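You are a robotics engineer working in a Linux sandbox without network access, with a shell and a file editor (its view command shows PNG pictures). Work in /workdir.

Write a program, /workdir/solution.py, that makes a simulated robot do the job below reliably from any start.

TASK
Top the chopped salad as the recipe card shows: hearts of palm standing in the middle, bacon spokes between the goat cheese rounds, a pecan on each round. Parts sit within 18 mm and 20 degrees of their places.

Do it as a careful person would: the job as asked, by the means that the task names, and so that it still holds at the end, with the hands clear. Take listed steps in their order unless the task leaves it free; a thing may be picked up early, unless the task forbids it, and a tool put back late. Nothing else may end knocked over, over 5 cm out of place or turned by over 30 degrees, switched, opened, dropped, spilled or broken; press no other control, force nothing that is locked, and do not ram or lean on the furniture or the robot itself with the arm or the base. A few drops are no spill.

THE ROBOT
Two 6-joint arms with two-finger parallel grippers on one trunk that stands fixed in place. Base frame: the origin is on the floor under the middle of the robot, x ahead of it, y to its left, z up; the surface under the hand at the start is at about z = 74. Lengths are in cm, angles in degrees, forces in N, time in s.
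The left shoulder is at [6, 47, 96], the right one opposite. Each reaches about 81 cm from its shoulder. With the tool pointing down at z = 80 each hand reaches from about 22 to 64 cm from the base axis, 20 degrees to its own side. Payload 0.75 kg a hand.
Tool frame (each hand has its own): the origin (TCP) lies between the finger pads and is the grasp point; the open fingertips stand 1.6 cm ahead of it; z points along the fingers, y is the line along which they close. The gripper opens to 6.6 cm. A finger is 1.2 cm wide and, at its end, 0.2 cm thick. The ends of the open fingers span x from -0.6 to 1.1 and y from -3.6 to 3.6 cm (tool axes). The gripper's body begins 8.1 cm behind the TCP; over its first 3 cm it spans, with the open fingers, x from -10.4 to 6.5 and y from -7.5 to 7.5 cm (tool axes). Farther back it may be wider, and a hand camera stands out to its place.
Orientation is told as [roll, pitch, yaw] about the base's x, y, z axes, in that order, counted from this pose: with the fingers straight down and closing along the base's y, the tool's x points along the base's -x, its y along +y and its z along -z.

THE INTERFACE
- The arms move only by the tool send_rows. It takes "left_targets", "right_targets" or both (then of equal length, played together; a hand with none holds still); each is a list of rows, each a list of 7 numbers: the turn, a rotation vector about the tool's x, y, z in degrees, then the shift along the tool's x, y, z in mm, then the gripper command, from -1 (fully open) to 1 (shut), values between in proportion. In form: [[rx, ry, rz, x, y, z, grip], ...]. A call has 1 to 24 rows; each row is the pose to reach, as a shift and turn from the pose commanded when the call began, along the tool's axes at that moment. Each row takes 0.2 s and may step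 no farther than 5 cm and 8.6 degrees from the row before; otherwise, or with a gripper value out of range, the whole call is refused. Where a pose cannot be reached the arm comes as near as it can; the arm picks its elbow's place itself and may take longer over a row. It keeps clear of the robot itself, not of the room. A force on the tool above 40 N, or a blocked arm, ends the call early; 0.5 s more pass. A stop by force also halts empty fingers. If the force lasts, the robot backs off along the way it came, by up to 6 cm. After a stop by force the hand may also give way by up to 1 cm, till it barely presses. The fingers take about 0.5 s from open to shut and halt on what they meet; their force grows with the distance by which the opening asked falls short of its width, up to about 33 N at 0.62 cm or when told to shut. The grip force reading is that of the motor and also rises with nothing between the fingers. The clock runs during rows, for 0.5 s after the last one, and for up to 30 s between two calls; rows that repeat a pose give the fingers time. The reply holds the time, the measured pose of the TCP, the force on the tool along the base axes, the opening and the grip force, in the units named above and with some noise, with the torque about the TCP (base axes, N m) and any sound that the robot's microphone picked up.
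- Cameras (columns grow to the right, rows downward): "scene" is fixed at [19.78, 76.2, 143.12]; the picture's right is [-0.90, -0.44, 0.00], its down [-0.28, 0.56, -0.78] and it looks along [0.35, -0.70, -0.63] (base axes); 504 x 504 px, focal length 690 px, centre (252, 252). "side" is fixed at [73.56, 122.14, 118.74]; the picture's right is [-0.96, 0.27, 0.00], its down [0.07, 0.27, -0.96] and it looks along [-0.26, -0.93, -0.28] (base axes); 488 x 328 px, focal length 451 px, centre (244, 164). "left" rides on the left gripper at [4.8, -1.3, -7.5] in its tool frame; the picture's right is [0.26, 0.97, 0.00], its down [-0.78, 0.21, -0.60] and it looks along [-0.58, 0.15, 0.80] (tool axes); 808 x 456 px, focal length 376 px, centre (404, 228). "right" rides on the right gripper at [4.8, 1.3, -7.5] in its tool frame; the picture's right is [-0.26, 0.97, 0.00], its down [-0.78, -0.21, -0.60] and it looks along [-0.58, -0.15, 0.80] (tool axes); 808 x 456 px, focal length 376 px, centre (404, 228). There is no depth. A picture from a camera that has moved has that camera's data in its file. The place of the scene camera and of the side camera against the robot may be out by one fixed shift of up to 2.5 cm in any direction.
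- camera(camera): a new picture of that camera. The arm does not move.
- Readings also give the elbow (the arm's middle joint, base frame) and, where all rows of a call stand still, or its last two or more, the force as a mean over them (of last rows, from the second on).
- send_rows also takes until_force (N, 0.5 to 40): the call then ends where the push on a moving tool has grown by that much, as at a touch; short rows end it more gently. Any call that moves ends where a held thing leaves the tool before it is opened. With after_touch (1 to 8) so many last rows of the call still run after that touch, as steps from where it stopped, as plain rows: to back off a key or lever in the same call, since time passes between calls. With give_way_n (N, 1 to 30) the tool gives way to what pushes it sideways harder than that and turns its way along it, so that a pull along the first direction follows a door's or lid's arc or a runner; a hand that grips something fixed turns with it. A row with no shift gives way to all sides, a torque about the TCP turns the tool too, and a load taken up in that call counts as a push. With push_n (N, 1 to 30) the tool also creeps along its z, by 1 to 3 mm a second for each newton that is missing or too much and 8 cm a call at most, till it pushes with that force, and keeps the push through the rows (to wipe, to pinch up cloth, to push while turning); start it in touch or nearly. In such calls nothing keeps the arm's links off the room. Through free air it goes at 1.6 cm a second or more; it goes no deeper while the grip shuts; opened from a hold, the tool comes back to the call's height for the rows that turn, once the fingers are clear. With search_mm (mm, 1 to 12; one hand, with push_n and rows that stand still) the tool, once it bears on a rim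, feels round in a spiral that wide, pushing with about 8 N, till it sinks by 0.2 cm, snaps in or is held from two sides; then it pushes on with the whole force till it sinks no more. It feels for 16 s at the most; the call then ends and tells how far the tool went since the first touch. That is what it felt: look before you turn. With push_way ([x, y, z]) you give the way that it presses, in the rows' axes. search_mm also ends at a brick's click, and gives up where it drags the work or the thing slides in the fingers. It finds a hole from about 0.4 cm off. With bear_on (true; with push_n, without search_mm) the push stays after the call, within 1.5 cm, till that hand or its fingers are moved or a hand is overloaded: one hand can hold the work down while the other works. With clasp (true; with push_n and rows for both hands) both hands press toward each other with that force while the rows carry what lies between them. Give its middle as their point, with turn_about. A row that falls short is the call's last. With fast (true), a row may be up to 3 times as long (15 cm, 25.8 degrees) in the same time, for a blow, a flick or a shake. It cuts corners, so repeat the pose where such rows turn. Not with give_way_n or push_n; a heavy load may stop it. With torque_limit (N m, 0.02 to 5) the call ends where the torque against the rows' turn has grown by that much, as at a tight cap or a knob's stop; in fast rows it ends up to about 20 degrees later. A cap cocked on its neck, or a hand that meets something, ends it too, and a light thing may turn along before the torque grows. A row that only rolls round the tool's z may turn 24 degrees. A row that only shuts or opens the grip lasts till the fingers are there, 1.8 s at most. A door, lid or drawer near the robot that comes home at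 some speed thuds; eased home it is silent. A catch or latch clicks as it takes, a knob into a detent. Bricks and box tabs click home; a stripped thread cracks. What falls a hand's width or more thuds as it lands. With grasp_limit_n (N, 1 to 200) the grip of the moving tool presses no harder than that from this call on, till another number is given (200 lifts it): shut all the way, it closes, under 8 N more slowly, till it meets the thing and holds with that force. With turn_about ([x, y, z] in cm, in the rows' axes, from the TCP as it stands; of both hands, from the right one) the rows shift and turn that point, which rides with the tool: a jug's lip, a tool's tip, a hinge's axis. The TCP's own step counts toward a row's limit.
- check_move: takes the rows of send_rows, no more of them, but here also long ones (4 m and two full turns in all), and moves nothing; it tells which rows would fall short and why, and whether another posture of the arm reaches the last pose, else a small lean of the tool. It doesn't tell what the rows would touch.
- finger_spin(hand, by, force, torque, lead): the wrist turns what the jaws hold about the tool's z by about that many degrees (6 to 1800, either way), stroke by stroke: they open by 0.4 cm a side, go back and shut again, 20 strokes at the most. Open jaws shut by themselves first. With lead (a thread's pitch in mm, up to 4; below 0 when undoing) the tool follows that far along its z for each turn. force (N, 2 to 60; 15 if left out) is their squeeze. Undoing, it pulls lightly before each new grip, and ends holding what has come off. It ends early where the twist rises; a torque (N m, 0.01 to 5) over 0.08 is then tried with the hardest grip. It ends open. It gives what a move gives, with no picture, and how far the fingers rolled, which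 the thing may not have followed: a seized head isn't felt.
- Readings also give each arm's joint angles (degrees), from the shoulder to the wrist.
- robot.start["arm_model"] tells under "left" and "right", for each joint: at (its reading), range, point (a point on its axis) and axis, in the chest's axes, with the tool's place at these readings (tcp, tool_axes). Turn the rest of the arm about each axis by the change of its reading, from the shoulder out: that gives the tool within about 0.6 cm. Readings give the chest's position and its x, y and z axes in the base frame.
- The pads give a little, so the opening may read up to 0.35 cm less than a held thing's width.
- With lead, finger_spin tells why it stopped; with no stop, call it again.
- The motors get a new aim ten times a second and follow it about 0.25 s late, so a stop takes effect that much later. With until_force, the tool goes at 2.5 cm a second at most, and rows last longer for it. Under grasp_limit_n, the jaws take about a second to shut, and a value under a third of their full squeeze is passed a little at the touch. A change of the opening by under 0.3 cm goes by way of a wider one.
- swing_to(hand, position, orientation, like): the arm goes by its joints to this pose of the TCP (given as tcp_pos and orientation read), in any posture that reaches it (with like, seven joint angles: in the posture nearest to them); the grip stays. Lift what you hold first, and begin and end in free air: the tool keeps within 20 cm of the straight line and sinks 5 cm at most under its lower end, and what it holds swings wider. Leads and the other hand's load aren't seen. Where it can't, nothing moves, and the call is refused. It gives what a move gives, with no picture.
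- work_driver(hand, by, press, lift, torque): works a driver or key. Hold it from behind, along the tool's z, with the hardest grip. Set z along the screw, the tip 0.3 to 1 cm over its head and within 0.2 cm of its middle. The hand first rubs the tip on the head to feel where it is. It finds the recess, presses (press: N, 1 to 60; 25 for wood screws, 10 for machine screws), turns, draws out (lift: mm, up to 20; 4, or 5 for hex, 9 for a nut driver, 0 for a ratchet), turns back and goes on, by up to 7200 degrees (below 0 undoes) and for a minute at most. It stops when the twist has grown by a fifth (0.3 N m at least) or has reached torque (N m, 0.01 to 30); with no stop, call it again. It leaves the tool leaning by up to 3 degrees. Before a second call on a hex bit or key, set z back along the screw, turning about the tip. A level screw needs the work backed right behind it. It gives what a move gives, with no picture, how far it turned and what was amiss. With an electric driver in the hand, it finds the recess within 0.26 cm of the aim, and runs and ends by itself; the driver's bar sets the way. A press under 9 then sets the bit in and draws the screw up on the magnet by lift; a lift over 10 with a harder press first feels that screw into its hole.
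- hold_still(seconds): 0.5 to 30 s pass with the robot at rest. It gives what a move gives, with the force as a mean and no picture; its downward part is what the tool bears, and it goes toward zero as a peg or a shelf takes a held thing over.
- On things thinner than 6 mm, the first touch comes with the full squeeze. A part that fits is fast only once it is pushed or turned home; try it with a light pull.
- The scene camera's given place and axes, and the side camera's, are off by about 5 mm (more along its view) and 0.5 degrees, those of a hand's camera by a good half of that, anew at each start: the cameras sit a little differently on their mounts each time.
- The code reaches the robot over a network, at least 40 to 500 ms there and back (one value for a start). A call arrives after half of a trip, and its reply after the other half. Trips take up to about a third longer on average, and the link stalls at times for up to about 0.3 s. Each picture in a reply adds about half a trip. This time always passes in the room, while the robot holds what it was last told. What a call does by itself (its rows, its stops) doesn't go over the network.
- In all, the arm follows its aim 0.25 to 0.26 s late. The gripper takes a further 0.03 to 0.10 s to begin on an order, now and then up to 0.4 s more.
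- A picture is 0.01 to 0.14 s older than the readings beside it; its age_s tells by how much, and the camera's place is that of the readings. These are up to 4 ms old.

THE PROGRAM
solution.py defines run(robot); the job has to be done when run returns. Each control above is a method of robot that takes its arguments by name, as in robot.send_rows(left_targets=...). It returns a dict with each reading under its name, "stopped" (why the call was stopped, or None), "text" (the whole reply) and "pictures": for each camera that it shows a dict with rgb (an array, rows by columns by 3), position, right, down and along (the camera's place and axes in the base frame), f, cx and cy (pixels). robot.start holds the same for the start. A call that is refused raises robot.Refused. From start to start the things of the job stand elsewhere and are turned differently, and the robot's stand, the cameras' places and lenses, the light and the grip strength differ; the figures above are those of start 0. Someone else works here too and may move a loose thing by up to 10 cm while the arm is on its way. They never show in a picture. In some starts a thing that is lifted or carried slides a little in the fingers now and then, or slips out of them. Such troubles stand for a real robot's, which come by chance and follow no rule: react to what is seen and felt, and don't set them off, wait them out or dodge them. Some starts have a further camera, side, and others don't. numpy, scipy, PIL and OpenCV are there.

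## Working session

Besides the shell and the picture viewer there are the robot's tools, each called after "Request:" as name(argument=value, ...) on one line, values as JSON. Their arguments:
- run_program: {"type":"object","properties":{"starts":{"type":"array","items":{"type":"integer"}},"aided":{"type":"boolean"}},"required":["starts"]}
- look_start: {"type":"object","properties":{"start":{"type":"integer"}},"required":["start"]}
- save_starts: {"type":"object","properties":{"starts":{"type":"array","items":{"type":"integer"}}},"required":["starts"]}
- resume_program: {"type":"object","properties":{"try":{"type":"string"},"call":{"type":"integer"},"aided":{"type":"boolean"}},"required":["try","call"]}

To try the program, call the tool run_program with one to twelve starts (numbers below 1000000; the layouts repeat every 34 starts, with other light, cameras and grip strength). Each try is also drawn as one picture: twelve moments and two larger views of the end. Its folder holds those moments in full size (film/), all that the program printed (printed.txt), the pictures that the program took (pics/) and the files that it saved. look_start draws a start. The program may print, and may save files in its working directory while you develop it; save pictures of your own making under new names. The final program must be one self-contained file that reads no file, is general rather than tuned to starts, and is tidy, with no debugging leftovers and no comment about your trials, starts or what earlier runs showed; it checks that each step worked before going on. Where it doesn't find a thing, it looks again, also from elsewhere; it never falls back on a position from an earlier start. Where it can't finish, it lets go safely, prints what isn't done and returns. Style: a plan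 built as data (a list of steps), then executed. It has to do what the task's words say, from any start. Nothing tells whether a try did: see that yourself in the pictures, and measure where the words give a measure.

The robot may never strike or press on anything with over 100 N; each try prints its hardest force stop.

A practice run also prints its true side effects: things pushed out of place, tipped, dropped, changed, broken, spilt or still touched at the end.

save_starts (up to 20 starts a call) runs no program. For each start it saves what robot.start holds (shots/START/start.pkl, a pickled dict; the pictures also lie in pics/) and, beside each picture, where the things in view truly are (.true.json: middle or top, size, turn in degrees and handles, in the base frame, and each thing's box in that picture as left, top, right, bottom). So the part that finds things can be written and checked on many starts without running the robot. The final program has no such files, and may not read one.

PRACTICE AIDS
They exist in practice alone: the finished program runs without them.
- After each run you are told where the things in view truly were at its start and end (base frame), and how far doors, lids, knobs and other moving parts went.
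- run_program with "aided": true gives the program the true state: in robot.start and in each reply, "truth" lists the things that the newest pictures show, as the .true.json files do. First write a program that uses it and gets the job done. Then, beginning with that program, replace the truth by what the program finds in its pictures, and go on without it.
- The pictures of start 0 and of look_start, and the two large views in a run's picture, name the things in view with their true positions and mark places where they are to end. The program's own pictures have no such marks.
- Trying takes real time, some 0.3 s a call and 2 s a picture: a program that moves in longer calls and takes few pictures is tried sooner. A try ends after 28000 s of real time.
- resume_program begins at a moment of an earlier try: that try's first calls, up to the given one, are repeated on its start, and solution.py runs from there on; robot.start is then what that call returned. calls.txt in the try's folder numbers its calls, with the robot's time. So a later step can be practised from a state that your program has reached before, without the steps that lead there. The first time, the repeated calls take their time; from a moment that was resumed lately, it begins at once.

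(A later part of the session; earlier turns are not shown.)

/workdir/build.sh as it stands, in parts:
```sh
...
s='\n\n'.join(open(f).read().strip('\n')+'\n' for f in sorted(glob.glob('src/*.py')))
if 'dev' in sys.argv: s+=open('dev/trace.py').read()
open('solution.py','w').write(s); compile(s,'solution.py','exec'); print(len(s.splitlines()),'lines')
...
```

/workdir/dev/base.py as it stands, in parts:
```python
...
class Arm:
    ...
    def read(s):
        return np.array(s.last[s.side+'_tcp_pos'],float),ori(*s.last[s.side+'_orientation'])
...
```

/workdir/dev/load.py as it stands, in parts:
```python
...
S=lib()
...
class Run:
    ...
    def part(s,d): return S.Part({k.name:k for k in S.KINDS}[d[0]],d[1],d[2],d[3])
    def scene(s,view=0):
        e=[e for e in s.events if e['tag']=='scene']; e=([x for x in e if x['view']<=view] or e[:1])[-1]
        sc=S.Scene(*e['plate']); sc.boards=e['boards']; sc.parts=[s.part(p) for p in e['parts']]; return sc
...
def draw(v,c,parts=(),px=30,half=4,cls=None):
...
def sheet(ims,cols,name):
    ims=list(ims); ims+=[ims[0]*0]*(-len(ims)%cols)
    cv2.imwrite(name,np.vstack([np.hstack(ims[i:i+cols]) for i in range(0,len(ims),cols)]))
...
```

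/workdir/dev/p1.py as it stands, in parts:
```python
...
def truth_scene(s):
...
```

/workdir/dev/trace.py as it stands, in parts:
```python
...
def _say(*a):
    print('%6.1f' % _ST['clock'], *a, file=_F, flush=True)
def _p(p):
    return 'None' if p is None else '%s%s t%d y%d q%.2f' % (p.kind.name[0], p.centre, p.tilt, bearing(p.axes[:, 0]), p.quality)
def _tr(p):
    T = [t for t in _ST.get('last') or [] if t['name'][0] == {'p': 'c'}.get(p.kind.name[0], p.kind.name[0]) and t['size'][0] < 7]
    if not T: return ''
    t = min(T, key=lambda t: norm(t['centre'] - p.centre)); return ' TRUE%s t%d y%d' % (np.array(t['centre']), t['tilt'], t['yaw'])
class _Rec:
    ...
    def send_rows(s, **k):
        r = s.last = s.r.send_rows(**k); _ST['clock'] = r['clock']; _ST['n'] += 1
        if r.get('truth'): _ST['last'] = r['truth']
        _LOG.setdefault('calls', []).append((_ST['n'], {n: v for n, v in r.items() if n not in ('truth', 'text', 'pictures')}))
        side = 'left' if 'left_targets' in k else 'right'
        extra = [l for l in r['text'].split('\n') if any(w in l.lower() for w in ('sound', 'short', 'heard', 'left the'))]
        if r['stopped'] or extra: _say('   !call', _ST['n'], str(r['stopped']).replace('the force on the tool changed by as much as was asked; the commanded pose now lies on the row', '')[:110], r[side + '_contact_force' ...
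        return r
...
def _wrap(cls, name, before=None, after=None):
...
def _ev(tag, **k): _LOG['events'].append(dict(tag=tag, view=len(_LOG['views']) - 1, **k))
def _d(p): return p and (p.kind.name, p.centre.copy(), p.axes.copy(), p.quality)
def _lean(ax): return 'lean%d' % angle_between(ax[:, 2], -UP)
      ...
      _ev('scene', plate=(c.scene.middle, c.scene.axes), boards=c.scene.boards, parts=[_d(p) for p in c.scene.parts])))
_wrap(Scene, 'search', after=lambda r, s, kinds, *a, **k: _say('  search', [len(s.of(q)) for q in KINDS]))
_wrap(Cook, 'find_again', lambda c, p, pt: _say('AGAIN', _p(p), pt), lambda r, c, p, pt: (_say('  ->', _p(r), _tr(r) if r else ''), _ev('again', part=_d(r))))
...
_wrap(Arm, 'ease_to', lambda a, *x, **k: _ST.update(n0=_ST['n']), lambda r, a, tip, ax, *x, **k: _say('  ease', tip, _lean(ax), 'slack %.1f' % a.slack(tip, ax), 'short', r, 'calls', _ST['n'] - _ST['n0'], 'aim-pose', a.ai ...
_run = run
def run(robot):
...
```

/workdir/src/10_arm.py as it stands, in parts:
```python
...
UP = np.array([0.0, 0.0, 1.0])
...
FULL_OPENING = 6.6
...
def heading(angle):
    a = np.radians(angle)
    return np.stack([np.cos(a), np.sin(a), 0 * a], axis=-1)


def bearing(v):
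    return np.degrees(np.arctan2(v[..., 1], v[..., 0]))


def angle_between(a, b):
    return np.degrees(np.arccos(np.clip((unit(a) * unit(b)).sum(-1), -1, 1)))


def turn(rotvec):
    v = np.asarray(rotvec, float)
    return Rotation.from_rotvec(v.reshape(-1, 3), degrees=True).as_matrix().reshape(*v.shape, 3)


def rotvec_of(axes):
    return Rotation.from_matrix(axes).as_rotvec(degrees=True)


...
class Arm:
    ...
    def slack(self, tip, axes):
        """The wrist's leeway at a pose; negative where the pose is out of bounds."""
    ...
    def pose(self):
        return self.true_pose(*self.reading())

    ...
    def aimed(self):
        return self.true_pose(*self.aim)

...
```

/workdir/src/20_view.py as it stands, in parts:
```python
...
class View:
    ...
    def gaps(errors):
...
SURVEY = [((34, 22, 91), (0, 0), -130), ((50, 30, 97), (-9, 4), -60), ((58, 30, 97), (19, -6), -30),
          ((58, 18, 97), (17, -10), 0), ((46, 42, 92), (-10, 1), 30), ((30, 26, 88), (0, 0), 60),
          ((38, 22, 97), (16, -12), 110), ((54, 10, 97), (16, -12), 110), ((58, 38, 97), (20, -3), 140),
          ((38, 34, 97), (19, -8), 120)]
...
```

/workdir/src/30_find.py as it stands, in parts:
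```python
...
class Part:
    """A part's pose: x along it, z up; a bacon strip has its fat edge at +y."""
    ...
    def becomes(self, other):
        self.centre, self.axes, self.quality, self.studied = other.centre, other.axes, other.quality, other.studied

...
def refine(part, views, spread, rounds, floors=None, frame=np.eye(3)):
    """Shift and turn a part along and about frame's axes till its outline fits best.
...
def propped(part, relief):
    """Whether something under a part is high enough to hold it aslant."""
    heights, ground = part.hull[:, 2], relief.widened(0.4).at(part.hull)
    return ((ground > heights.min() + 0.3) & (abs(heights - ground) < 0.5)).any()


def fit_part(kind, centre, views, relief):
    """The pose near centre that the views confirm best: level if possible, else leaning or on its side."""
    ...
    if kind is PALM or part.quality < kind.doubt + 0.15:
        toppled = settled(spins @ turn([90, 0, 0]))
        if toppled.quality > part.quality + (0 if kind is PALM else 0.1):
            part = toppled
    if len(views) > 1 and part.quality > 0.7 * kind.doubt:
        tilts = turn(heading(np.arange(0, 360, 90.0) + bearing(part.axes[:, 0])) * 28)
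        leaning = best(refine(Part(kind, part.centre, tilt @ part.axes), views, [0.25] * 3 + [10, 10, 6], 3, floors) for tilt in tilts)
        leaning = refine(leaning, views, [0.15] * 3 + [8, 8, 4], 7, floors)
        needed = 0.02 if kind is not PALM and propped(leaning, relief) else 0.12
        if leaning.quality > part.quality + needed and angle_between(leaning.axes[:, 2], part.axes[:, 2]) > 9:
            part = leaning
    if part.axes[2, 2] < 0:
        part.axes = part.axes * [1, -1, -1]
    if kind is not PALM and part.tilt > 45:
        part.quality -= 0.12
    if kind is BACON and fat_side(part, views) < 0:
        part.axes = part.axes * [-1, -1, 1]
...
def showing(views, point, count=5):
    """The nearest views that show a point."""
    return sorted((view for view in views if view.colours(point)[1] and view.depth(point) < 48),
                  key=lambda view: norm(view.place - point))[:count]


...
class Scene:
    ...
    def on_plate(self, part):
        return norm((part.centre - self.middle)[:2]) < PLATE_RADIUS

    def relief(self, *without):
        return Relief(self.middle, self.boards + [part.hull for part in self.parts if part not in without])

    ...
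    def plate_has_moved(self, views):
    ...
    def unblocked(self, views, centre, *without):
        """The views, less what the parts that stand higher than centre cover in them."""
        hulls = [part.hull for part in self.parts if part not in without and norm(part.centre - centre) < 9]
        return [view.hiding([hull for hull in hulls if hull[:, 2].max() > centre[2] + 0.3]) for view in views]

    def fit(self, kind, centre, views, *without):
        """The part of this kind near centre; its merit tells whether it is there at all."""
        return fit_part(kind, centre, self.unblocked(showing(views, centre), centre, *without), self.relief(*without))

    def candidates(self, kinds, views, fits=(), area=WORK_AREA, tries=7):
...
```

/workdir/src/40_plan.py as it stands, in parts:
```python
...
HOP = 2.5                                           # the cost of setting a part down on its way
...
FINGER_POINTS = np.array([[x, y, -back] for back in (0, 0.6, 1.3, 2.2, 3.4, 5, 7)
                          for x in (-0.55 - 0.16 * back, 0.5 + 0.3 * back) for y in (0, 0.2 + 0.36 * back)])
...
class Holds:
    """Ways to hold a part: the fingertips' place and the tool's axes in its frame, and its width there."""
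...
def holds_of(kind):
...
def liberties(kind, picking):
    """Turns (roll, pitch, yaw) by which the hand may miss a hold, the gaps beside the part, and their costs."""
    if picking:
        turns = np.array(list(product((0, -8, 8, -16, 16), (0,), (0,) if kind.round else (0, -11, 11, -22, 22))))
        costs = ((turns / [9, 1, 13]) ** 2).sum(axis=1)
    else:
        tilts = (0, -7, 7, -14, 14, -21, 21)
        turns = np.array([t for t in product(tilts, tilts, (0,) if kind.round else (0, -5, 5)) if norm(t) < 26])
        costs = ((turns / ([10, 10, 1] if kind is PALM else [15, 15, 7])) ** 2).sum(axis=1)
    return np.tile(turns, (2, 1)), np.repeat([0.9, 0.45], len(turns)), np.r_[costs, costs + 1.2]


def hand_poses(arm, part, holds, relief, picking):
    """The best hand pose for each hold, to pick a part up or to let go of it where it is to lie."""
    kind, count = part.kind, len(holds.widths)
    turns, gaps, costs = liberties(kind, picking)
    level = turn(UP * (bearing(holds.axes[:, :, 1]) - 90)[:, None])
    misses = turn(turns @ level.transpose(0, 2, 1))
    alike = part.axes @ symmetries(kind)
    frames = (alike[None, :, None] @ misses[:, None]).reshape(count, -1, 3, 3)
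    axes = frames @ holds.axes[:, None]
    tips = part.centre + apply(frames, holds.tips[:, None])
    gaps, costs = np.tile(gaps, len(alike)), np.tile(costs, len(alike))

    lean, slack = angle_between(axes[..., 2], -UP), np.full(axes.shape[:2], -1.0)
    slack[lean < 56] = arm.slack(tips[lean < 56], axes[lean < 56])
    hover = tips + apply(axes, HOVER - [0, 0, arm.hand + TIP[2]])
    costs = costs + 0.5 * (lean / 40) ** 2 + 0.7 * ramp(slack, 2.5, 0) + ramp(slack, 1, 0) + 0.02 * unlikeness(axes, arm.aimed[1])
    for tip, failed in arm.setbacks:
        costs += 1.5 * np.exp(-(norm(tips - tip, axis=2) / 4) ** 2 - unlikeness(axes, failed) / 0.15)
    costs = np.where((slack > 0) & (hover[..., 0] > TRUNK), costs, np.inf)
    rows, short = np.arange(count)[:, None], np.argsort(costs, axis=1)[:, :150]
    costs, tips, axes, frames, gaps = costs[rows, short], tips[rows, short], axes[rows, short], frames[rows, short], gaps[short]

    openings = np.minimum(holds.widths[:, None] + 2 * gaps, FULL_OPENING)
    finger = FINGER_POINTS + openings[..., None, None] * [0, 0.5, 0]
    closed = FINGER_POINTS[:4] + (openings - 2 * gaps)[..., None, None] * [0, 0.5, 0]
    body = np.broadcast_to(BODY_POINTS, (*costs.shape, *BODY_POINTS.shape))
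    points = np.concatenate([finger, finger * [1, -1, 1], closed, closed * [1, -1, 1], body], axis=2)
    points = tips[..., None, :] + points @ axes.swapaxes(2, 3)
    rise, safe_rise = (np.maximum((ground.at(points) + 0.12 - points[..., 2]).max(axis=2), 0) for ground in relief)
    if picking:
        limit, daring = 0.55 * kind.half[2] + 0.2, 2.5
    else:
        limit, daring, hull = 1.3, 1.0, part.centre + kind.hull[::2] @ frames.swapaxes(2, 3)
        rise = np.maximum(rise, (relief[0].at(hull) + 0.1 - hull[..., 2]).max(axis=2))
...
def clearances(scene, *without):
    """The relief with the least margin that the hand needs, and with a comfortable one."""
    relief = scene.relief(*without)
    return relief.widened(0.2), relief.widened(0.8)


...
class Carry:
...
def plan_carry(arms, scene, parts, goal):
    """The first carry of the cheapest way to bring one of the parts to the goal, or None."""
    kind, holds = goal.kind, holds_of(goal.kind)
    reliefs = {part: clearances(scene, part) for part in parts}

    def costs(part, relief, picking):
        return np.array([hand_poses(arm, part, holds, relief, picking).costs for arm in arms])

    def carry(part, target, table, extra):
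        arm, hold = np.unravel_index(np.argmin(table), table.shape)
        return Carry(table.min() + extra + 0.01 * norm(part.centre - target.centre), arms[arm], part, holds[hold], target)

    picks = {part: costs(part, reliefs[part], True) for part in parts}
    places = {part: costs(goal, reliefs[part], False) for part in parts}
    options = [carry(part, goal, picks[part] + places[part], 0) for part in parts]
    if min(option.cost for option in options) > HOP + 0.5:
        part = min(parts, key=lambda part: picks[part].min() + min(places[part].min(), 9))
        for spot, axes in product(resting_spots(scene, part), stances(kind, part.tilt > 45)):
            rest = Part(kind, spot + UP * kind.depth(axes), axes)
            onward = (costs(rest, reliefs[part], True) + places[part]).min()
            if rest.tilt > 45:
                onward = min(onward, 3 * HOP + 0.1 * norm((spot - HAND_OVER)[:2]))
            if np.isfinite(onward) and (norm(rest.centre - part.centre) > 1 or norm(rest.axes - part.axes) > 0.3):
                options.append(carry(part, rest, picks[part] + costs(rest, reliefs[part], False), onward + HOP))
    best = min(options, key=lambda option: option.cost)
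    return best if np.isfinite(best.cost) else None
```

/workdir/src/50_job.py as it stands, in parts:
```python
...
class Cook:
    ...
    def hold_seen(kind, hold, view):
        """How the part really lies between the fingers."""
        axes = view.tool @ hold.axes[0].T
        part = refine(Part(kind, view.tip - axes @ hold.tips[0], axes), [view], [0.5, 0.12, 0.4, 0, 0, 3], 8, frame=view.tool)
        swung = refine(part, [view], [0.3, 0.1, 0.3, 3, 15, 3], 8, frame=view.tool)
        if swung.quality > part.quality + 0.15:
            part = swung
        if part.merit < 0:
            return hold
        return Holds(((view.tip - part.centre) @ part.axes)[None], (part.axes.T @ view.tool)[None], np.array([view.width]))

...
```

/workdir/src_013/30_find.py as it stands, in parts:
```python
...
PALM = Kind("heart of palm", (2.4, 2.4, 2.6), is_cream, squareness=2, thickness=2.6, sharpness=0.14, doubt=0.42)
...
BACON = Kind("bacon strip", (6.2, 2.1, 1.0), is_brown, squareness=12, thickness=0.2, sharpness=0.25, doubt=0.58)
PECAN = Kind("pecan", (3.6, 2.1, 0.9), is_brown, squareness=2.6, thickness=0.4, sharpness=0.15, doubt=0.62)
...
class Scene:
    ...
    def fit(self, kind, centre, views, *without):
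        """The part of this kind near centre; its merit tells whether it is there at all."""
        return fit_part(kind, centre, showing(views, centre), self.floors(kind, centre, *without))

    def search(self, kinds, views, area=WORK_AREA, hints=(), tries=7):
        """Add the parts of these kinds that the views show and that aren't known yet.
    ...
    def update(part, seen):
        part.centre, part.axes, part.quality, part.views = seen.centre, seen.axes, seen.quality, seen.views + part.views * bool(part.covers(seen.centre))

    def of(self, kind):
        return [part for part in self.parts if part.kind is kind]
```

```bash
cd /workdir; python3 - <<'E'
p='dev/trace.py'; s=open(p).read()
i=s.index("_wrap(Scene, 'search'"); j=s.index("_run = run")
s=s[:i]+'''_wrap(Cook, 'adopt', lambda c, cand, looks: (_ST.update(known=list(c.scene.parts)), _say('  cands', ' ; '.join(_p(p) for p in cand[:2])) if len(c.scene.parts) > 10 and len(cand) > 1 else 0))
_wrap(Cook, 'study', after=lambda r, c, p, v: (_say('  study', _p(p), '->', _p(r), _tr(r)), _ev('study', prior=_d(p), part=_d(r))))
def _new(c): return [p for p in c.scene.parts if p not in _ST['before']]
_wrap(Cook, 'find_again', lambda c, p: (_ST.update(before=list(c.scene.parts)), _say('AGAIN call', _ST['n'], _p(p))),
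      lambda r, c, p: (_say('  ->', *[_p(q) + _tr(q) for q in _new(c)[:2]]), _ev('again', parts=[_d(q) for q in _new(c)])))
_wrap(Cook, 'review', lambda c: _say('REVIEW'), lambda r, c: (_say(' ; '.join(_p(p) for p in c.scene.parts if norm(p.centre - c.scene.middle) < 14)), _ev('review', parts=[_d(p) for p in c.scene.parts])))
_wrap(Cook, 'pick', lambda c, k: _say('PICK call', _ST['n'], k.arm.side, 'cost %.1f' % k.cost, _p(k.part), '=>', _p(k.goal)), lambda r, c, k: _say('  picked', r, 'w', k.arm.width))
_wrap(Cook, 'confirm', after=lambda r, c, p, v: (_say('  confirm', _p(r), _tr(p)), _ev('confirm', prior=_d(p), part=_d(r), parts=[_d(q) for q in c.scene.parts])))
_wrap(Cook, 'place', after=lambda r, c, k: (_say('  placed', r, _p(k.part), 'err', k.part.centre - k.goal.centre, _tr(k.part)), _ev('placed', part=_d(k.part))))
_wrap(Cook, 'hold_seen', after=lambda r, kind, h, v: (_say('  hold', 'unseen' if r is h else '', 'w', v.width, 'shift', (h.tips[0] @ h.axes[0] - r.tips[0] @ r.axes[0]), 'turn', rotvec_of(r.axes[0].T @ h.axes[0])),
      _ev('hold', kind=kind.name, nominal=(h.tips, h.axes, h.widths), seen=(r.tips, r.axes, r.widths))))
_wrap(Cook, 'way_out', lambda *a: _say('WAY OUT'))
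_wrap(Cook, 'go', after=lambda r, a, pose: r or _say('GO False', pose[0], _lean(pose[1])))
_wrap(Scene, 'plate_has_moved', after=lambda r, s, v: r and _say('PLATE MOVED?', len(v), 'call', _ST['n']))
_wrap(Arm, 'ease_to', lambda a, *x, **k: _ST.update(n0=_ST['n']), lambda r, a, tip, ax, *x, **k: _say('  ease', tip, _lean(ax), 'slack %.1f' % a.slack(tip, ax), 'short', tip - a.pose[0], 'calls', _ST['n'] - _ST['n0'], 'aim-pose', a.aimed[0] - a.pose[0], 'F', a.reply[a.side + '_contact_force']))
'''+s[j:]
s=s.replace("'sound', 'short', 'heard', 'left the'","'sound', 'short', 'heard', 'left the', 'out of reach', 'would meet'")
open(p,'w').write(s)
E
cat > dev/tr.py <<'E'
import sys,re
# compact digest of a trace: only what is out of the ordinary
lim=45
for name in sys.argv[1:]:
    L=open('/workdir/runs/%s/trace.txt'%name).read().split('\n'); print('==',name); shown=0; pick=''
    for n,l in enumerate(L):
        odd=any(w in l for w in ('SURVEY','  ->','False','confirm None','WAY','unseen','END','Error','Trace','File','MOVED','cands')) or ('!call' in l and "'s line" not in l)
        if l.strip()=='0.0 SURVEY': continue
        for tag,t in (('short',0.45),('err',0.7),('turn',12)):
            m=re.search(tag+r' \[(.*?)\]',l)
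            if m and max(abs(float(x)) for x in m.group(1).split())>t: odd=True
        if 'PICK' in l: pick=l
        if 'REVIEW' in l: pick=l
        if odd:
            def sq(l): return re.sub(r'(\d+\.\d)\d',r'\1',re.sub(r' +',' ',l).replace('[ ','[').replace(' ]',']')).strip()
            if pick and 'END' not in l: print(sq(pick)[:120]); pick=''
            print('   ',sq(l if 'END' in l else l[6:])[:135]); shown+=1
            if shown>lim: print('...',L[-2]); break
E
cat /tmp/p1a.txt /tmp/p1b.txt
```

```text
0 h: l1 l1 l0 | b: r5> l2 r4> l2 r3> l0 | g: l2 l1 l0 | p: r5> l2 r1 r3> l0 52s
1 h: l2 l1 l3> r1 | b: FAIL[(56, -31, 0), (31, -6, 0), (59, -50, 0)] r6 r1 | g: l7> r5 l1 l3> r0 | p: r5 r2 r0 28s
2 h: l1 l1 l1 | b: r4> l1 r4> l2 r2 | g: l1 l1 l1 | p: r4> l2 r1 r3> l0 33s
3 h: l1 l2 l3 | b: r7> l5 r9> l4 r14 | g: l3 l2 l0 | p: r6> l4 r1 r3> l0 62s
4 h: r2 l1 l3> r1 | b: r7 r5 r3 | g: l7> r4 l1 l4> r0 | p: r5 r2 r1 30s
5 h: l4> r1 l2 l4> r1 | b: r5 r4 r4> r1 | g: l6> r4 l1 l3> r0 | p: r4 r2 r1 44s
6 h: l4> r1 l3 l4> r1 | b: r4 r3 r1 | g: l5> r3 l1 l3> r0 | p: r3 r2 r0 41s
7 h: l1 l1 l1 | b: r2 r4> l2 r1 | g: l1 l1 l0 | p: r3 r0 r2 15s
8 h: l2 l2 l5 | b: r6 r2 FAIL[(67, -18, 0)] | g: l3 l0 l1 | p: r2 r3> l1 r1 34s
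9 h: l1 l1 l1 | b: l4 r4> l2 r2 | g: l2 l1 l0 | p: r5> l2 r1 r3> l0 38s
10 h: l3 l2 l7> r1 | b: r4 r4 r7> r1 | g: l6> r3 l1 l3> r0 | p: r3 r2 r0 52s
11 h: l1 l2 l1 | b: r5> l3 r6> l3 r3 | g: l2 l2 l0 | p: r6> l3 r1 r3> l0 52s
12 h: l1 l2 l3 | b: r5> l3 r12> l3 ? | g: l2 l2 l0 | p: r5> l3 r1 r3> l0 42s
13 h: l1 l1 l1 | b: r5> l2 r1 r3> l0 | g: l2 l1 l1 | p: r2 r4> l1 r2 29s
17 h: l1 l1 l0 | b: r4> l1 r4> l2 r3> l0 | g: l1 l1 l0 | p: r4> l2 r1 r3> l0 51s
18 h: l2 l1 l5> r2 | b: r1 r2 r6> r0 | g: l4> r1 l0 l3> r0 | p: r2 r2 r0 29s
19 h: l0 l0 l2 | b: r0 r2 r3 | g: l1 l0 l1 | p: r2 r0 r2 5s
20 h: l1 l1 l2 | b: r1 r1 r2 | g: l1 l0 l2 | p: r1 r0 r0 5s
21 h: l1 l1 l5 | b: l2 r5> l2 r5> l0 | g: l2 l2 l1 | p: r5> l2 r1 r3> l0 42s
22 h: r1 r3 l3> r1 | b: r5 r5 r7 | g: l6> r4 l3 l4> r0 | p: r4 r2 r1 37s
23 h: l0 l0 l1 | b: r3> l1 r1 r12> l1 | g: l1 l0 l0 | p: r1 r3 r1 24s
24 h: l1 l1 l1 | b: r4> l1 r4> l1 r8 | g: l1 l1 l0 | p: r4> l2 r0 r3> l0 49s
25 h: l0 l1 l1 | b: r2 r1 r4> l0 | g: l0 l0 l0 | p: r1 r0 r2 16s
26 h: l1 l3 l1 | b: r4 r5> l3 r10> r1 | g: l3 l2 l0 | p: r5 r0 r2 40s
27 h: l1 l2 l1 | b: l5 r6> l4 l2 | g: l3 l2 l0 | p: r6> l3 r1 r3> l0 47s
28 h: l1 l1 l1 | b: r3> l1 r4> l1 r8> l0 | g: l1 l1 l0 | p: r4> l1 r0 r3 43s
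29 h: l1 l1 l1 | b: l1 r4> l1 r4> l0 | g: l1 l1 l0 | p: r4> l1 r1 r3> l0 46s
30 h: l1 l2 l3 | b: r4> l2 l2 r6> l0 | g: l2 l1 l0 | p: r5> l2 r1 r3> l0 48s
31 h: l1 l1 l4 | b: r4> l2 r5> l2 r12 | g: l2 l1 l0 | p: r4> l2 r1 r3> l0 56s
32 h: l2 l1 l3> r0 | b: r2 r2 r1 | g: l4> r1 l0 l3> r0 | p: r2 r2 r0 11s
```

```bash
cd /workdir/dev; sleep 45; cat /tmp/p1a.txt | tail -3;  tail -1 /tmp/p1b.txt; cat > p2.py <<'E'
from p1 import *
def show(arm,part,holds,relief,picking):
    h=hand_poses(arm,part,holds,relief,picking); o=np.argsort(h.costs)[:2]
    for i in o:
        if not np.isfinite(h.costs[i]): print('   ',arm.side,'none'); break
        miss=rotvec_of(part.axes.T@h.axes[i]@holds.axes[i].T)
        print('   ',arm.side,'hold',i,'cost %.1f'%h.costs[i],'lean%d'%angle_between(h.axes[i][:,2],-UP),'slack %.1f'%arm.slack(h.tips[i],h.axes[i]),'miss',miss,'open %.1f'%h.openings[i],'rise %.2f'%(h.tips[i][2]-part.centre[2]))
for s in eval(sys.argv[1]):
    arms,sc=truth_scene(s); print('start',s,sc.middle,bearing(sc.axes[:,0]))
    H=holds_of(BACON)
    if 'pick' in sys.argv:
      for p in sc.of(BACON):
        if min(norm(p.centre-a.shoulder) for a in arms)<66: continue
        print(' pick',p.centre,int(bearing(p.axes[:,0])),int(p.tilt),'outward',int(bearing(p.centre-arms[1].shoulder)))
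        show(arms[1],p,H,clearances(sc,p),True)
    else:
      sc.parts=[Part(PALM,sc.middle+sc.axes@heading(a)*2.1+UP*1.3,np.eye(3)) for a in (0,120,240)]
      for a in (60,180,300):
        g=Part(BACON,sc.middle+sc.axes@heading(a)*6.7+UP*.5,sc.axes@turn(UP*a)); print(' place',g.centre,int(bearing(g.axes[:,0])))
        for arm in arms: show(arm,g,H,clearances(sc),False)
E
OMP_NUM_THREADS=1 python3 p2.py "[1,4]"; OMP_NUM_THREADS=1 python3 p2.py "[3,8,12,23,24,26,28,31]" pick
```

```text
13 h: l1 l1 l1 | b: r5> l2 r1 r3> l0 | g: l2 l1 l1 | p: r2 r4> l1 r2 29s
14 h: l1 l1 l1 | b: r5> l2 r5> l2 r5> l0 | g: l1 l1 l0 | p: r5> l2 r1 r6> l0 52s
15 h: l1 l3 l1 | b: r8> l6 r6> l4 r1 | g: l4 l2 l1 | p: r8> l5 r1 r3 60s
33 h: l1 l1 l1 | b: r4> l2 r4> l2 r4> l0 | g: l2 l1 l0 | p: r5> l2 r1 r3> l0 50s
start 1 [56.4 -1.  76.8] 2.0
 place [59.5  4.9 77.3] 61
    left none
    right none
 place [49.7 -1.2 77.3] -178
    left hold 15 cost 0.7 lean30 slack 2.1 miss [7. 0. 0.] open 3.9 rise 0.13
    left hold 10 cost 0.7 lean30 slack 2.4 miss [ 7. -0. -0.] open 3.9 rise 0.15
    right hold 15 cost 0.3 lean29 slack 2.8 miss [ 0. -0. -0.] open 3.9 rise 0.00
    right hold 10 cost 0.4 lean29 slack 3.1 miss [ 0. -0.  0.] open 3.9 rise 0.00
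 place [60.  -6.7 77.3] -57
    left none
    right hold 17 cost 5.2 lean26 slack 0.1 miss [21.  0. -5.] open 3.9 rise 0.52
    right hold 8 cost 5.2 lean26 slack 0.1 miss [21. -0. -5.] open 3.9 rise 0.53
start 4 [56.5 -1.5 76.8] 0.0
 place [59.9  4.3 77.3] 59
    left none
    right hold 0 cost 5.7 lean53 slack 0.5 miss [-14.  -7.   0.] open 3.9 rise 1.25
    right hold 1 cost 6.2 lean53 slack 0.5 miss [-14. -14.  -0.] open 3.9 rise 1.21
 place [49.8 -1.5 77.3] 180
    left hold 15 cost 0.7 lean30 slack 2.1 miss [ 7.  0. -0.] open 3.9 rise 0.13
    left hold 10 cost 0.7 lean30 slack 2.4 miss [ 7.  0. -0.] open 3.9 rise 0.15
    right hold 15 cost 0.3 lean29 slack 2.7 miss [-0.  0.  0.] open 3.9 rise 0.00
    right hold 10 cost 0.4 lean29 slack 3.0 miss [0. 0. 0.] open 3.9 rise 0.00
 place [59.9 -7.3 77.3] -59
    left none
    right hold 7 cost 4.3 lean22 slack 0.4 miss [21.  0. -0.] open 3.9 rise 0.46
    right hold 18 cost 4.3 lean22 slack 0.3 miss [21.  0.  0.] open 3.9 rise 0.45
start 3 [58.5  5.3 76.8] 0.0
 pick [ 68.3 -13.2  74.5] -93 0 outward 28
    right hold 14 cost 11.1 lean43 slack 0.4 miss [ 16.   0. -22.] open 3.0 rise 0.39
    right hold 13 cost 22.2 lean49 slack 0.9 miss [ 16.   0. -22.] open 3.9 rise 0.50
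start 8 [54.1  1.  76.8] 88.0
 pick [ 67.7 -18.6  74.5] -57 0 outward 24
    right none
start 12 [56.4  4.8 76.8] -1.0
 pick [ 72.8 -27.   74.5] 148 0 outward 16
    right hold 13 cost 5.0 lean46 slack 0.4 miss [-8. -0. 11.] open 3.9 rise 0.27
    right hold 14 cost 6.2 lean39 slack 0.9 miss [-8. -0. 22.] open 3.9 rise 0.22
start 23 [46.8  5.8 76.8] -176.00000000000003
 pick [ 70.8 -31.6  74.5] -89 0 outward 13
    right hold 16 cost 9.4 lean28 slack 0.2 miss [ 16.  -0. -11.] open 3.0 rise 0.28
    right hold 15 cost 9.4 lean34 slack 0.3 miss [ 16.   0. -11.] open 3.0 rise 0.34
start 24 [51.8  4.1 76.8] 0.0
 pick [ 70.1 -25.1  74.5] -91 0 outward 18
    right hold 13 cost 6.7 lean47 slack 0.5 miss [  8.  -0. -22.] open 3.9 rise 0.27
    right hold 14 cost 6.8 lean39 slack 0.2 miss [  8.   0. -22.] open 3.9 rise 0.22
start 26 [54.   0.7 76.8] 4.0
 pick [ 72.  -40.6  74.5] -66 0 outward 5
    right hold 1 cost 6.0 lean39 slack 1.2 miss [ 8. -0. 22.] open 3.9 rise 0.22
    right hold 0 cost 6.2 lean47 slack 1.3 miss [ 8. -0. 22.] open 3.9 rise 0.27
start 28 [51.4  5.  76.8] 5.0
 pick [ 70.9 -19.1  74.5] 62 0 outward 23
    right hold 0 cost 4.3 lean46 slack 0.8 miss [ -8.  -0. -11.] open 3.9 rise 0.27
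    right hold 1 cost 6.4 lean39 slack 0.6 miss [ -8.  -0. -22.] open 3.9 rise 0.22
start 31 [53.7  4.6 76.8] -3.0000000000000004
 pick [ 68.7 -16.4  74.5] 139 0 outward 26
    right hold 14 cost 10.9 lean43 slack 0.5 miss [-16.  -0.  22.] open 3.0 rise 0.39
    right hold 10 cost 18.9 lean36 slack 0.2 miss [-16.  -0.  22.] open 3.9 rise 0.39
```

```bash
cd /workdir; python3 - <<'E'
def sub(path, old, new):
    s=open(path).read(); assert s.count(old)==1, (path, old[:60], s.count(old)); open(path,'w').write(s.replace(old,new))
P='src/40_plan.py'
s=open(P).read(); i=s.index('    if picking:\n        turns = np.array(list(product((0, -8'); j=s.index('    return np.tile(turns')
s=s[:i]+'''    def steps(size, count):
        return size * np.arange(-count, count + 1)

    if picking:     # the closing fingers turn a long part into line with them
        turns = np.array(list(product(steps(8, 2), [0], steps(11, {BACON: 4, PECAN: 2}.get(kind, 0)))))
        costs = ((turns / [9, 1, 18 if kind is BACON else 13]) ** 2).sum(axis=1)
    else:           # a part that is let go of aslant settles on its base
        turns = np.array(list(product(steps(7, 5), steps(7, 3), steps(5, 0 if kind.round else 1))))
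        turns = turns[norm(turns / [36 if kind is BACON else 26, 26, 26], axis=1) < 1]
        costs = ((turns / ([10, 10, 1] if kind is PALM else [15, 15, 7])) ** 2).sum(axis=1)
'''+s[j:]
open(P,'w').write(s)
sub(P,'''    gaps, costs = np.tile(gaps, len(alike)), np.tile(costs, len(alike))
''','''    askew = np.radians(abs(turns[:, 2])) * picking
    openings = np.tile(holds.widths[:, None] / np.cos(askew) + 1.6 * np.tan(askew) + 2 * gaps, len(alike))
    costs = np.tile(costs, len(alike)) + 3 * np.maximum(openings - FULL_OPENING, 0)
''')
sub(P,'''    costs, tips, axes, frames, gaps = costs[rows, short], tips[rows, short], axes[rows, short], frames[rows, short], gaps[short]

    openings = np.minimum(holds.widths[:, None] + 2 * gaps, FULL_OPENING)
''','''    costs, tips, axes, frames, openings = (values[rows, short] for values in (costs, tips, axes, frames, openings.clip(0, FULL_OPENING)))

''')
sub(P,'''    closed = FINGER_POINTS[:4] + (openings - 2 * gaps)[..., None, None] * [0, 0.5, 0]
''','''    closed = FINGER_POINTS[:4] + np.broadcast_to(holds.widths[:, None], costs.shape)[..., None, None] * [0, 0.5, 0]
''')
sub(P,'''            if np.isfinite(onward) and (norm(rest.centre - part.centre) > 1 or norm(rest.axes - part.axes) > 0.3):
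''','''            promising = picks[part].min() + onward + HOP < min(option.cost for option in options)
            if promising and (norm(rest.centre - part.centre) > 1 or norm(rest.axes - part.axes) > 0.3):
''')
E
cd dev; OMP_NUM_THREADS=1 python3 p2.py "[1]" | head -6; OMP_NUM_THREADS=1 python3 p2.py "[3,8,12,23,24,26,28,31]" pick | grep -v start;  (OMP_NUM_THREADS=1 python3 p1.py "[1,3,8,15]" > /tmp/p1a.txt 2>&1 &  OMP_NUM_THREADS=1 python3 p1.py "[4,10,22,31]" > /tmp/p1b.txt 2>&1; wait); cat /tmp/p1a.txt /tmp/p1b.txt
```

```text
start 1 [56.4 -1.  76.8] 2.0
 place [59.5  4.9 77.3] 61
    left hold 7 cost 5.4 lean28 slack 1.5 miss [-28.  -0.   0.] open 3.9 rise 0.69
    left hold 18 cost 5.4 lean28 slack 1.5 miss [-28.  -0.   0.] open 3.9 rise 0.69
    right none
 place [49.7 -1.2 77.3] -178
 pick [ 68.3 -13.2  74.5] -93 0 outward 28
    right hold 13 cost 7.0 lean47 slack 0.9 miss [  8.  -0. -33.] open 5.3 rise 0.36
    right hold 14 cost 10.1 lean40 slack 0.7 miss [  8.   0. -44.] open 6.3 rise 0.36
 pick [ 67.7 -18.6  74.5] -57 0 outward 24
    right hold 0 cost 7.6 lean45 slack 0.5 miss [ 0. -0. 44.] open 6.3 rise 0.00
    right hold 1 cost 9.3 lean40 slack 1.6 miss [ 8.  0. 44.] open 6.3 rise 0.36
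 pick [ 72.8 -27.   74.5] 148 0 outward 16
    right hold 13 cost 3.9 lean45 slack 0.6 miss [ 0.  0. 22.] open 4.7 rise 0.00
    right hold 11 cost 5.1 lean37 slack 0.9 miss [-0.  0. 33.] open 5.3 rise -0.05
 pick [ 70.8 -31.6  74.5] -89 0 outward 13
    right hold 13 cost 5.8 lean45 slack 0.5 miss [ -0.   0. -33.] open 5.3 rise 0.00
    right hold 11 cost 6.1 lean37 slack 0.1 miss [  0.  -0. -33.] open 5.3 rise -0.05
 pick [ 70.1 -25.1  74.5] -91 0 outward 18
    right hold 13 cost 5.2 lean45 slack 0.8 miss [ -0.  -0. -33.] open 5.3 rise 0.00
    right hold 11 cost 5.8 lean37 slack 0.2 miss [  0.  -0. -33.] open 5.3 rise -0.05
 pick [ 72.  -40.6  74.5] -66 0 outward 5
    right hold 24 cost 5.0 lean37 slack 1.2 miss [-0. -0. 33.] open 5.3 rise -0.05
    right hold 0 cost 5.0 lean45 slack 1.7 miss [-0. -0. 33.] open 5.3 rise 0.00
 pick [ 70.9 -19.1  74.5] 62 0 outward 23
    right hold 0 cost 3.4 lean45 slack 0.8 miss [ -0.  -0. -22.] open 4.7 rise 0.00
    right hold 1 cost 5.5 lean39 slack 0.6 miss [ -8.  -0. -22.] open 4.7 rise 0.28
 pick [ 68.7 -16.4  74.5] 139 0 outward 26
    right hold 13 cost 6.8 lean47 slack 1.0 miss [-8. -0. 33.] open 5.3 rise 0.36
    right hold 14 cost 7.5 lean40 slack 0.3 miss [-8. -0. 33.] open 5.3 rise 0.31
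1 h: l2 l1 l3> r1 | b: l6 r6 r1 | g: l7> r5 l1 l3> r0 | p: r5 r2 r0 31s
3 h: l1 l2 l3 | b: r7> l5 r9> l4 r10 | g: l3 l2 l0 | p: r6> l4 r1 r3> l0 60s
8 h: l2 l2 l5 | b: r6 r2 r11> l0 | g: l3 l0 l1 | p: r2 r3> l1 r1 33s
15 h: l1 l3 l1 | b: r6 r6> l4 r1 | g: l4 l2 l1 | p: r8> l5 r1 r3 38s
16 h: l1 l1 l1 | b: r6> l3 r6> l4 r4> l0 | g: l2 l2 l0 | p: r5> l3 r1 r3> l0 79s
4 h: r2 l1 l3> r1 | b: r7 r5 r3 | g: l7> r4 l1 l4> r0 | p: r5 r2 r1 31s
10 h: l3 l2 l7> r1 | b: r4 r4 r7> r1 | g: l6> r3 l1 l3> r0 | p: r3 r2 r0 36s
22 h: r1 r3 l3> r1 | b: r5 r5 r6 | g: l6> r4 l3 l4> r0 | p: r4 r2 r1 30s
31 h: l1 l1 l4 | b: r4> l2 r5> l2 r8 | g: l2 l1 l0 | p: r4> l2 r1 r3> l0 55s
```

```bash
cd /workdir/dev; cat > b5.py <<'E'
from load import *
for name in sys.argv[1:]:
    r=Run(name); ev=[e for e in r.events if e['tag']=='review']
    for e in ev[3:4]:
        last=[x for x in r.events if x['tag']=='placed' and x['view']<=e['view']][-1]['view']
        sc=r.scene(e['view']); sc.parts=[r.part(p) for p in e['parts']]
        vs=[r[i] for i in range(last+1,last+4)]
        if vs[0].truth:
            pass
        out=[]
        for p in sc.parts:
            if sc.on_plate(p):
                s=sc.fit(p.kind,p.centre,vs,p); out.append('%s t%d q%.2f'%(p.kind.name[0],s.tilt,s.quality))
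        print(name,'; '.join(out), sc.plate_has_moved(vs))
    gains=[]
    for e in r.events:
        if e['tag']=='hold':
            v=r[e['view']]; kind={k.name:k for k in S.KINDS}[e['kind']]; h=S.Holds(*e['nominal'])
            axes=v.tool@h.axes[0].T
            part=S.refine(S.Part(kind,v.tip-axes@h.tips[0],axes),[v],[0.5,0.12,0.4,0,0,3],8,frame=v.tool)
            sw=S.refine(part,[v],[0.3,0.1,0.3,3,15,3],8,frame=v.tool)
            gains.append('%s%.2f%+.2f'%(kind.name[0],part.quality,sw.quality-part.quality))
    print('  ',' '.join(gains))
    print('   moved:',[r[e['view']].call for e in r.events if e['tag']=='hold' and r.scene(e['view']).plate_has_moved([r[e['view']]])])
E
(OMP_NUM_THREADS=1 python3 b5.py 013_start0 013_start3 > /tmp/a.txt 2>&1 & OMP_NUM_THREADS=1 python3 b5.py 013_start7 013_start8 > /tmp/b.txt 2>&1; wait); cat /tmp/a.txt /tmp/b.txt
```

```text
013_start0 g t42 q0.75; g t0 q0.73; g t10 q0.71; h t0 q0.64; h t0 q0.68; h t0 q0.69; b t0 q0.96; b t0 q0.96; p t0 q1.00; p t0 q1.00; b t0 q0.95; p t0 q0.99 False
   h0.91-0.00 h0.93+0.01 h0.70+0.23 b0.96+0.00 b0.97-0.00 b0.96-0.01 b0.96+0.01 b0.97+0.01 b0.95+0.01 b0.96+0.00 g0.65-0.02 g0.95+0.01 g0.60-0.01 p0.98+0.00 p0.96-0.03 p0.95+0.02 p0.93+0.03
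   moved: [195]
013_start3 g t46 q0.61; g t0 q0.85; g t0 q0.68; h t0 q0.62; h t0 q0.60; h t0 q0.63; b t0 q0.94; b t0 q0.90; b t0 q0.93; p t0 q1.00; p t0 q1.00; p t0 q0.95 False
   h0.81+0.00 h0.87-0.01 h0.79+0.11 b0.96+0.01 b0.86-0.02 b0.96+0.01 b0.96-0.00 b0.92-0.03 g0.65-0.03 g0.95+0.00 g0.65+0.01 p0.82+0.03 p0.84+0.01 p0.95+0.01 p0.83+0.02 p0.97+0.01 p0.87+0.02
   moved: []
013_start7 g t0 q0.86; g t0 q0.68; h t0 q0.58; h t0 q0.63; b t0 q0.89; p t0 q0.86; p t0 q0.97; h t0 q0.65; b t0 q0.90; b t0 q0.90; p t0 q1.00; g t63 q0.39 False
   h0.93-0.00 h0.76+0.01 h0.81-0.04 b0.93+0.02 b0.96+0.01 b0.88+0.06 g0.77+0.06 g0.94+0.02 g0.72+0.01 p0.88+0.06 p0.75+0.14 p0.98+0.00
   moved: []
013_start8 g t0 q0.62; h t0 q0.58; h t0 q0.62; h t0 q0.62; b t0 q0.94; b t0 q0.94; p t0 q0.19; b t0 q0.89; g t0 q0.72; p t0 q0.93; p t0 q0.99; g t38 q0.61 False
   h0.53+0.05 h0.85-0.01 h0.76-0.08 b0.95+0.01 b0.96+0.00 b0.93-0.03 b0.89+0.02 g0.84+0.02 g0.94+0.01 g0.89+0.02 p0.84+0.00 p0.66+0.11 p0.88+0.00 p0.96-0.00
   moved: []
```

```bash
cd /workdir; python3 - <<'E'
def sub(path, old, new):
    s=open(path).read(); assert s.count(old)==1, (path, old[:60], s.count(old)); open(path,'w').write(s.replace(old,new))
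J='src/50_job.py'; F='src/30_find.py'
sub(J,'''        swung = refine(part, [view], [0.3, 0.1, 0.3, 3, 15, 3], 8, frame=view.tool)
        if swung.quality > part.quality + 0.15:
            part = swung
''','')
sub(F,'''        return fit_part(kind, centre, self.unblocked(showing(views, centre), centre, *without), self.relief(*without))
''','''        above = [part for part in self.parts if part.centre[2] > centre[2] + 0.9]
        return fit_part(kind, centre, self.unblocked(showing(views, centre), centre, *without), self.relief(*without, *above))
''')
sub(F,"propped(leaning, relief) else 0.12","propped(leaning, relief) else 0.18")
E
cd dev; python3 - <<'E'
s=open('b5.py').read(); s=s[:s.index('    gains=[]')].replace("ev[3:4]","ev[2:]").replace("s=sc.fit(p.kind,p.centre,vs,p);","s=sc.fit(p.kind,p.centre,vs,p); p.becomes(s);").replace("        out=[]","        out=[]\n        for p in sc.parts:\n            if p.kind is S.CHEESE and sc.on_plate(p): p.axes=np.eye(3); p.centre[2]=77.6")
open('b5.py','w').write(s)
E
(OMP_NUM_THREADS=1 python3 b5.py 013_start0 013_start3 013_start7 > /tmp/a.txt 2>&1 & OMP_NUM_THREADS=1 python3 b5.py 013_start8 > /tmp/b.txt 2>&1; wait); cat /tmp/a.txt /tmp/b.txt
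```

```text
013_start0 g t0 q0.83; g t0 q0.76; g t0 q0.74; h t0 q0.65; h t0 q0.67; h t0 q0.68; b t0 q0.94; b t0 q0.96; b t0 q0.96 False
013_start0 g t42 q0.76; g t0 q0.77; g t0 q0.70; h t0 q0.64; h t0 q0.65; h t0 q0.68; b t0 q0.96; b t0 q0.96; p t0 q1.00; p t25 q0.84; b t0 q0.95; p t0 q0.99 False
013_start3 g t0 q0.86; h t0 q0.63; h t0 q0.65; h t0 q0.65; b t0 q0.93; b t0 q0.92; b t0 q0.91; g t0 q0.73; g t0 q0.80 False
013_start3 g t49 q0.64; g t0 q0.84; g t0 q0.72; h t0 q0.64; h t0 q0.63; h t0 q0.62; b t0 q0.94; b t0 q0.88; b t0 q0.93; p t0 q1.00; p t35 q0.76; p t0 q0.99 False
013_start7 g t0 q0.82; g t0 q0.74; g t0 q0.80; h t0 q0.64; h t0 q0.63; b t0 q0.95; h t0 q0.63; b t0 q0.93; b t0 q0.94 False
013_start7 g t0 q0.86; g t0 q0.67; h t0 q0.58; h t0 q0.63; b t0 q0.89; p t0 q0.86; p t0 q0.97; h t0 q0.65; b t0 q0.90; b t0 q0.90; p t0 q1.00; g t0 q0.25 False
013_start7 g t0 q0.71; g t0 q0.86; h t0 q0.60; h t0 q0.61; h t0 q0.61; g t89 q0.39; b t0 q0.87; b t0 q0.91; b t0 q0.90; p t0 q0.97; p t0 q1.00; p t0 q0.78 False
013_start8 g t0 q0.77; g t0 q0.75; h t0 q0.62; h t0 q0.64; h t0 q0.61; b t0 q0.88; b t0 q0.77; b t0 q0.91; g t0 q0.83 False
013_start8 g t0 q0.75; h t0 q0.58; h t0 q0.60; h t0 q0.62; b t0 q0.94; b t0 q0.94; p t0 q0.98; b t0 q0.89; g t0 q0.71; p t0 q0.92; p t0 q0.99; g t38 q0.60 False
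013_start8 g t0 q0.67; g t0 q0.74; g t0 q0.74; h t0 q0.67; h t0 q0.62; h t0 q0.62; b t29 q0.79; b t0 q0.88; p t0 q0.98; b t0 q0.93; p t0 q1.00; p t0 q0.95 False
013_start8 g t52 q0.60; g t0 q0.72; g t0 q0.72; h t0 q0.62; h t0 q0.61; h t0 q0.65; b t0 q0.89; p t38 q0.90; b t0 q0.93; p t0 q1.00; p t0 q0.94; b t0 q0.72 False
013_start8 g t0 q0.74; g t0 q0.72; h t0 q0.64; h t0 q0.67; g t53 q0.58; h t0 q0.62; b t29 q0.79; b t0 q0.93; b t0 q0.87; p t0 q1.00; p t36 q0.90; p t0 q0.95 False
013_start8 g t0 q0.68; h t0 q0.63; g t0 q0.76; g t0 q0.73; h t0 q0.65; h t0 q0.65; b t29 q0.80; b t0 q0.93; b t0 q0.86; p t0 q0.98; p t0 q1.00; p t0 q0.95 False
```

```bash
cd /workdir/dev; cat > b6.py <<'E'
from load import *
ims=[]
for name,n,k in (('013_start0',3,0),('013_start3',3,0),('013_start8',4,6)):
    r=Run(name); ev=[e for e in r.events if e['tag']=='review']; e=ev[n]
    last=[x for x in r.events if x['tag']=='placed' and x['view']<=e['view']][-1]['view']
    sc=r.scene(e['view']); sc.parts=[r.part(p) for p in e['parts']]
    vs=[r[i] for i in range(last+1,last+4)]
    if name.endswith('8'): vs=[r[i] for i in range(e['view']-2,e['view']+1)]
    p=[p for p in sc.parts if sc.on_plate(p)][k]
    s=sc.fit(p.kind,p.centre,vs,p); ub=sc.unblocked(S.showing(vs,p.centre),p.centre,p)
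    lv=S.refine(S.Part(p.kind,p.centre,S.turn(S.UP*S.bearing(p.axes[:,0]))),ub,[.3,.3,.2,0,0,5],8)
    above=[q for q in sc.parts if q.centre[2]>p.centre[2]+.9]
    T=min([t for v in vs for t in v.truth if t['name'][0]==p.kind.name[0]],key=lambda t:S.norm(t['centre']-p.centre))
    print(P(p),'|',P(s),'| level',P(lv),len(ub),S.propped(s,sc.relief(p,*above)),T['centre'],T['tilt'])
    for v in vs: ims.append(draw(v,p.centre,[lv,s],px=28,half=4.5))
sheet(ims,3,'/tmp/a.png')
E
OMP_NUM_THREADS=1 python3 b6.py
```

```text
g[50.68 11.21 77.4 ] t0 y-1 q0.56 | g[50.63 11.35 77.5 ] t42 y-22 q0.75 | level g[50.66 11.24 77.36] t0 y0 q0.72 2 True [51.1, 10.5, 77.6] 0
g[54.81 11.47 77.51] t0 y-14 q0.58 | g[54.85 11.52 77.6 ] t46 y-31 q0.61 | level g[54.81 11.47 77.53] t0 y-17 q0.71 2 True [55.0, 11.5, 77.6] 0
b[53.09 -5.96 77.28] t29 y-90 q0.84 | b[53.08 -5.93 77.33] t28 y-91 q0.80 | level b[53.22 -5.83 77.29] t0 y-90 q0.71 2 True [53.8, -5.8, 77.3] 0
```

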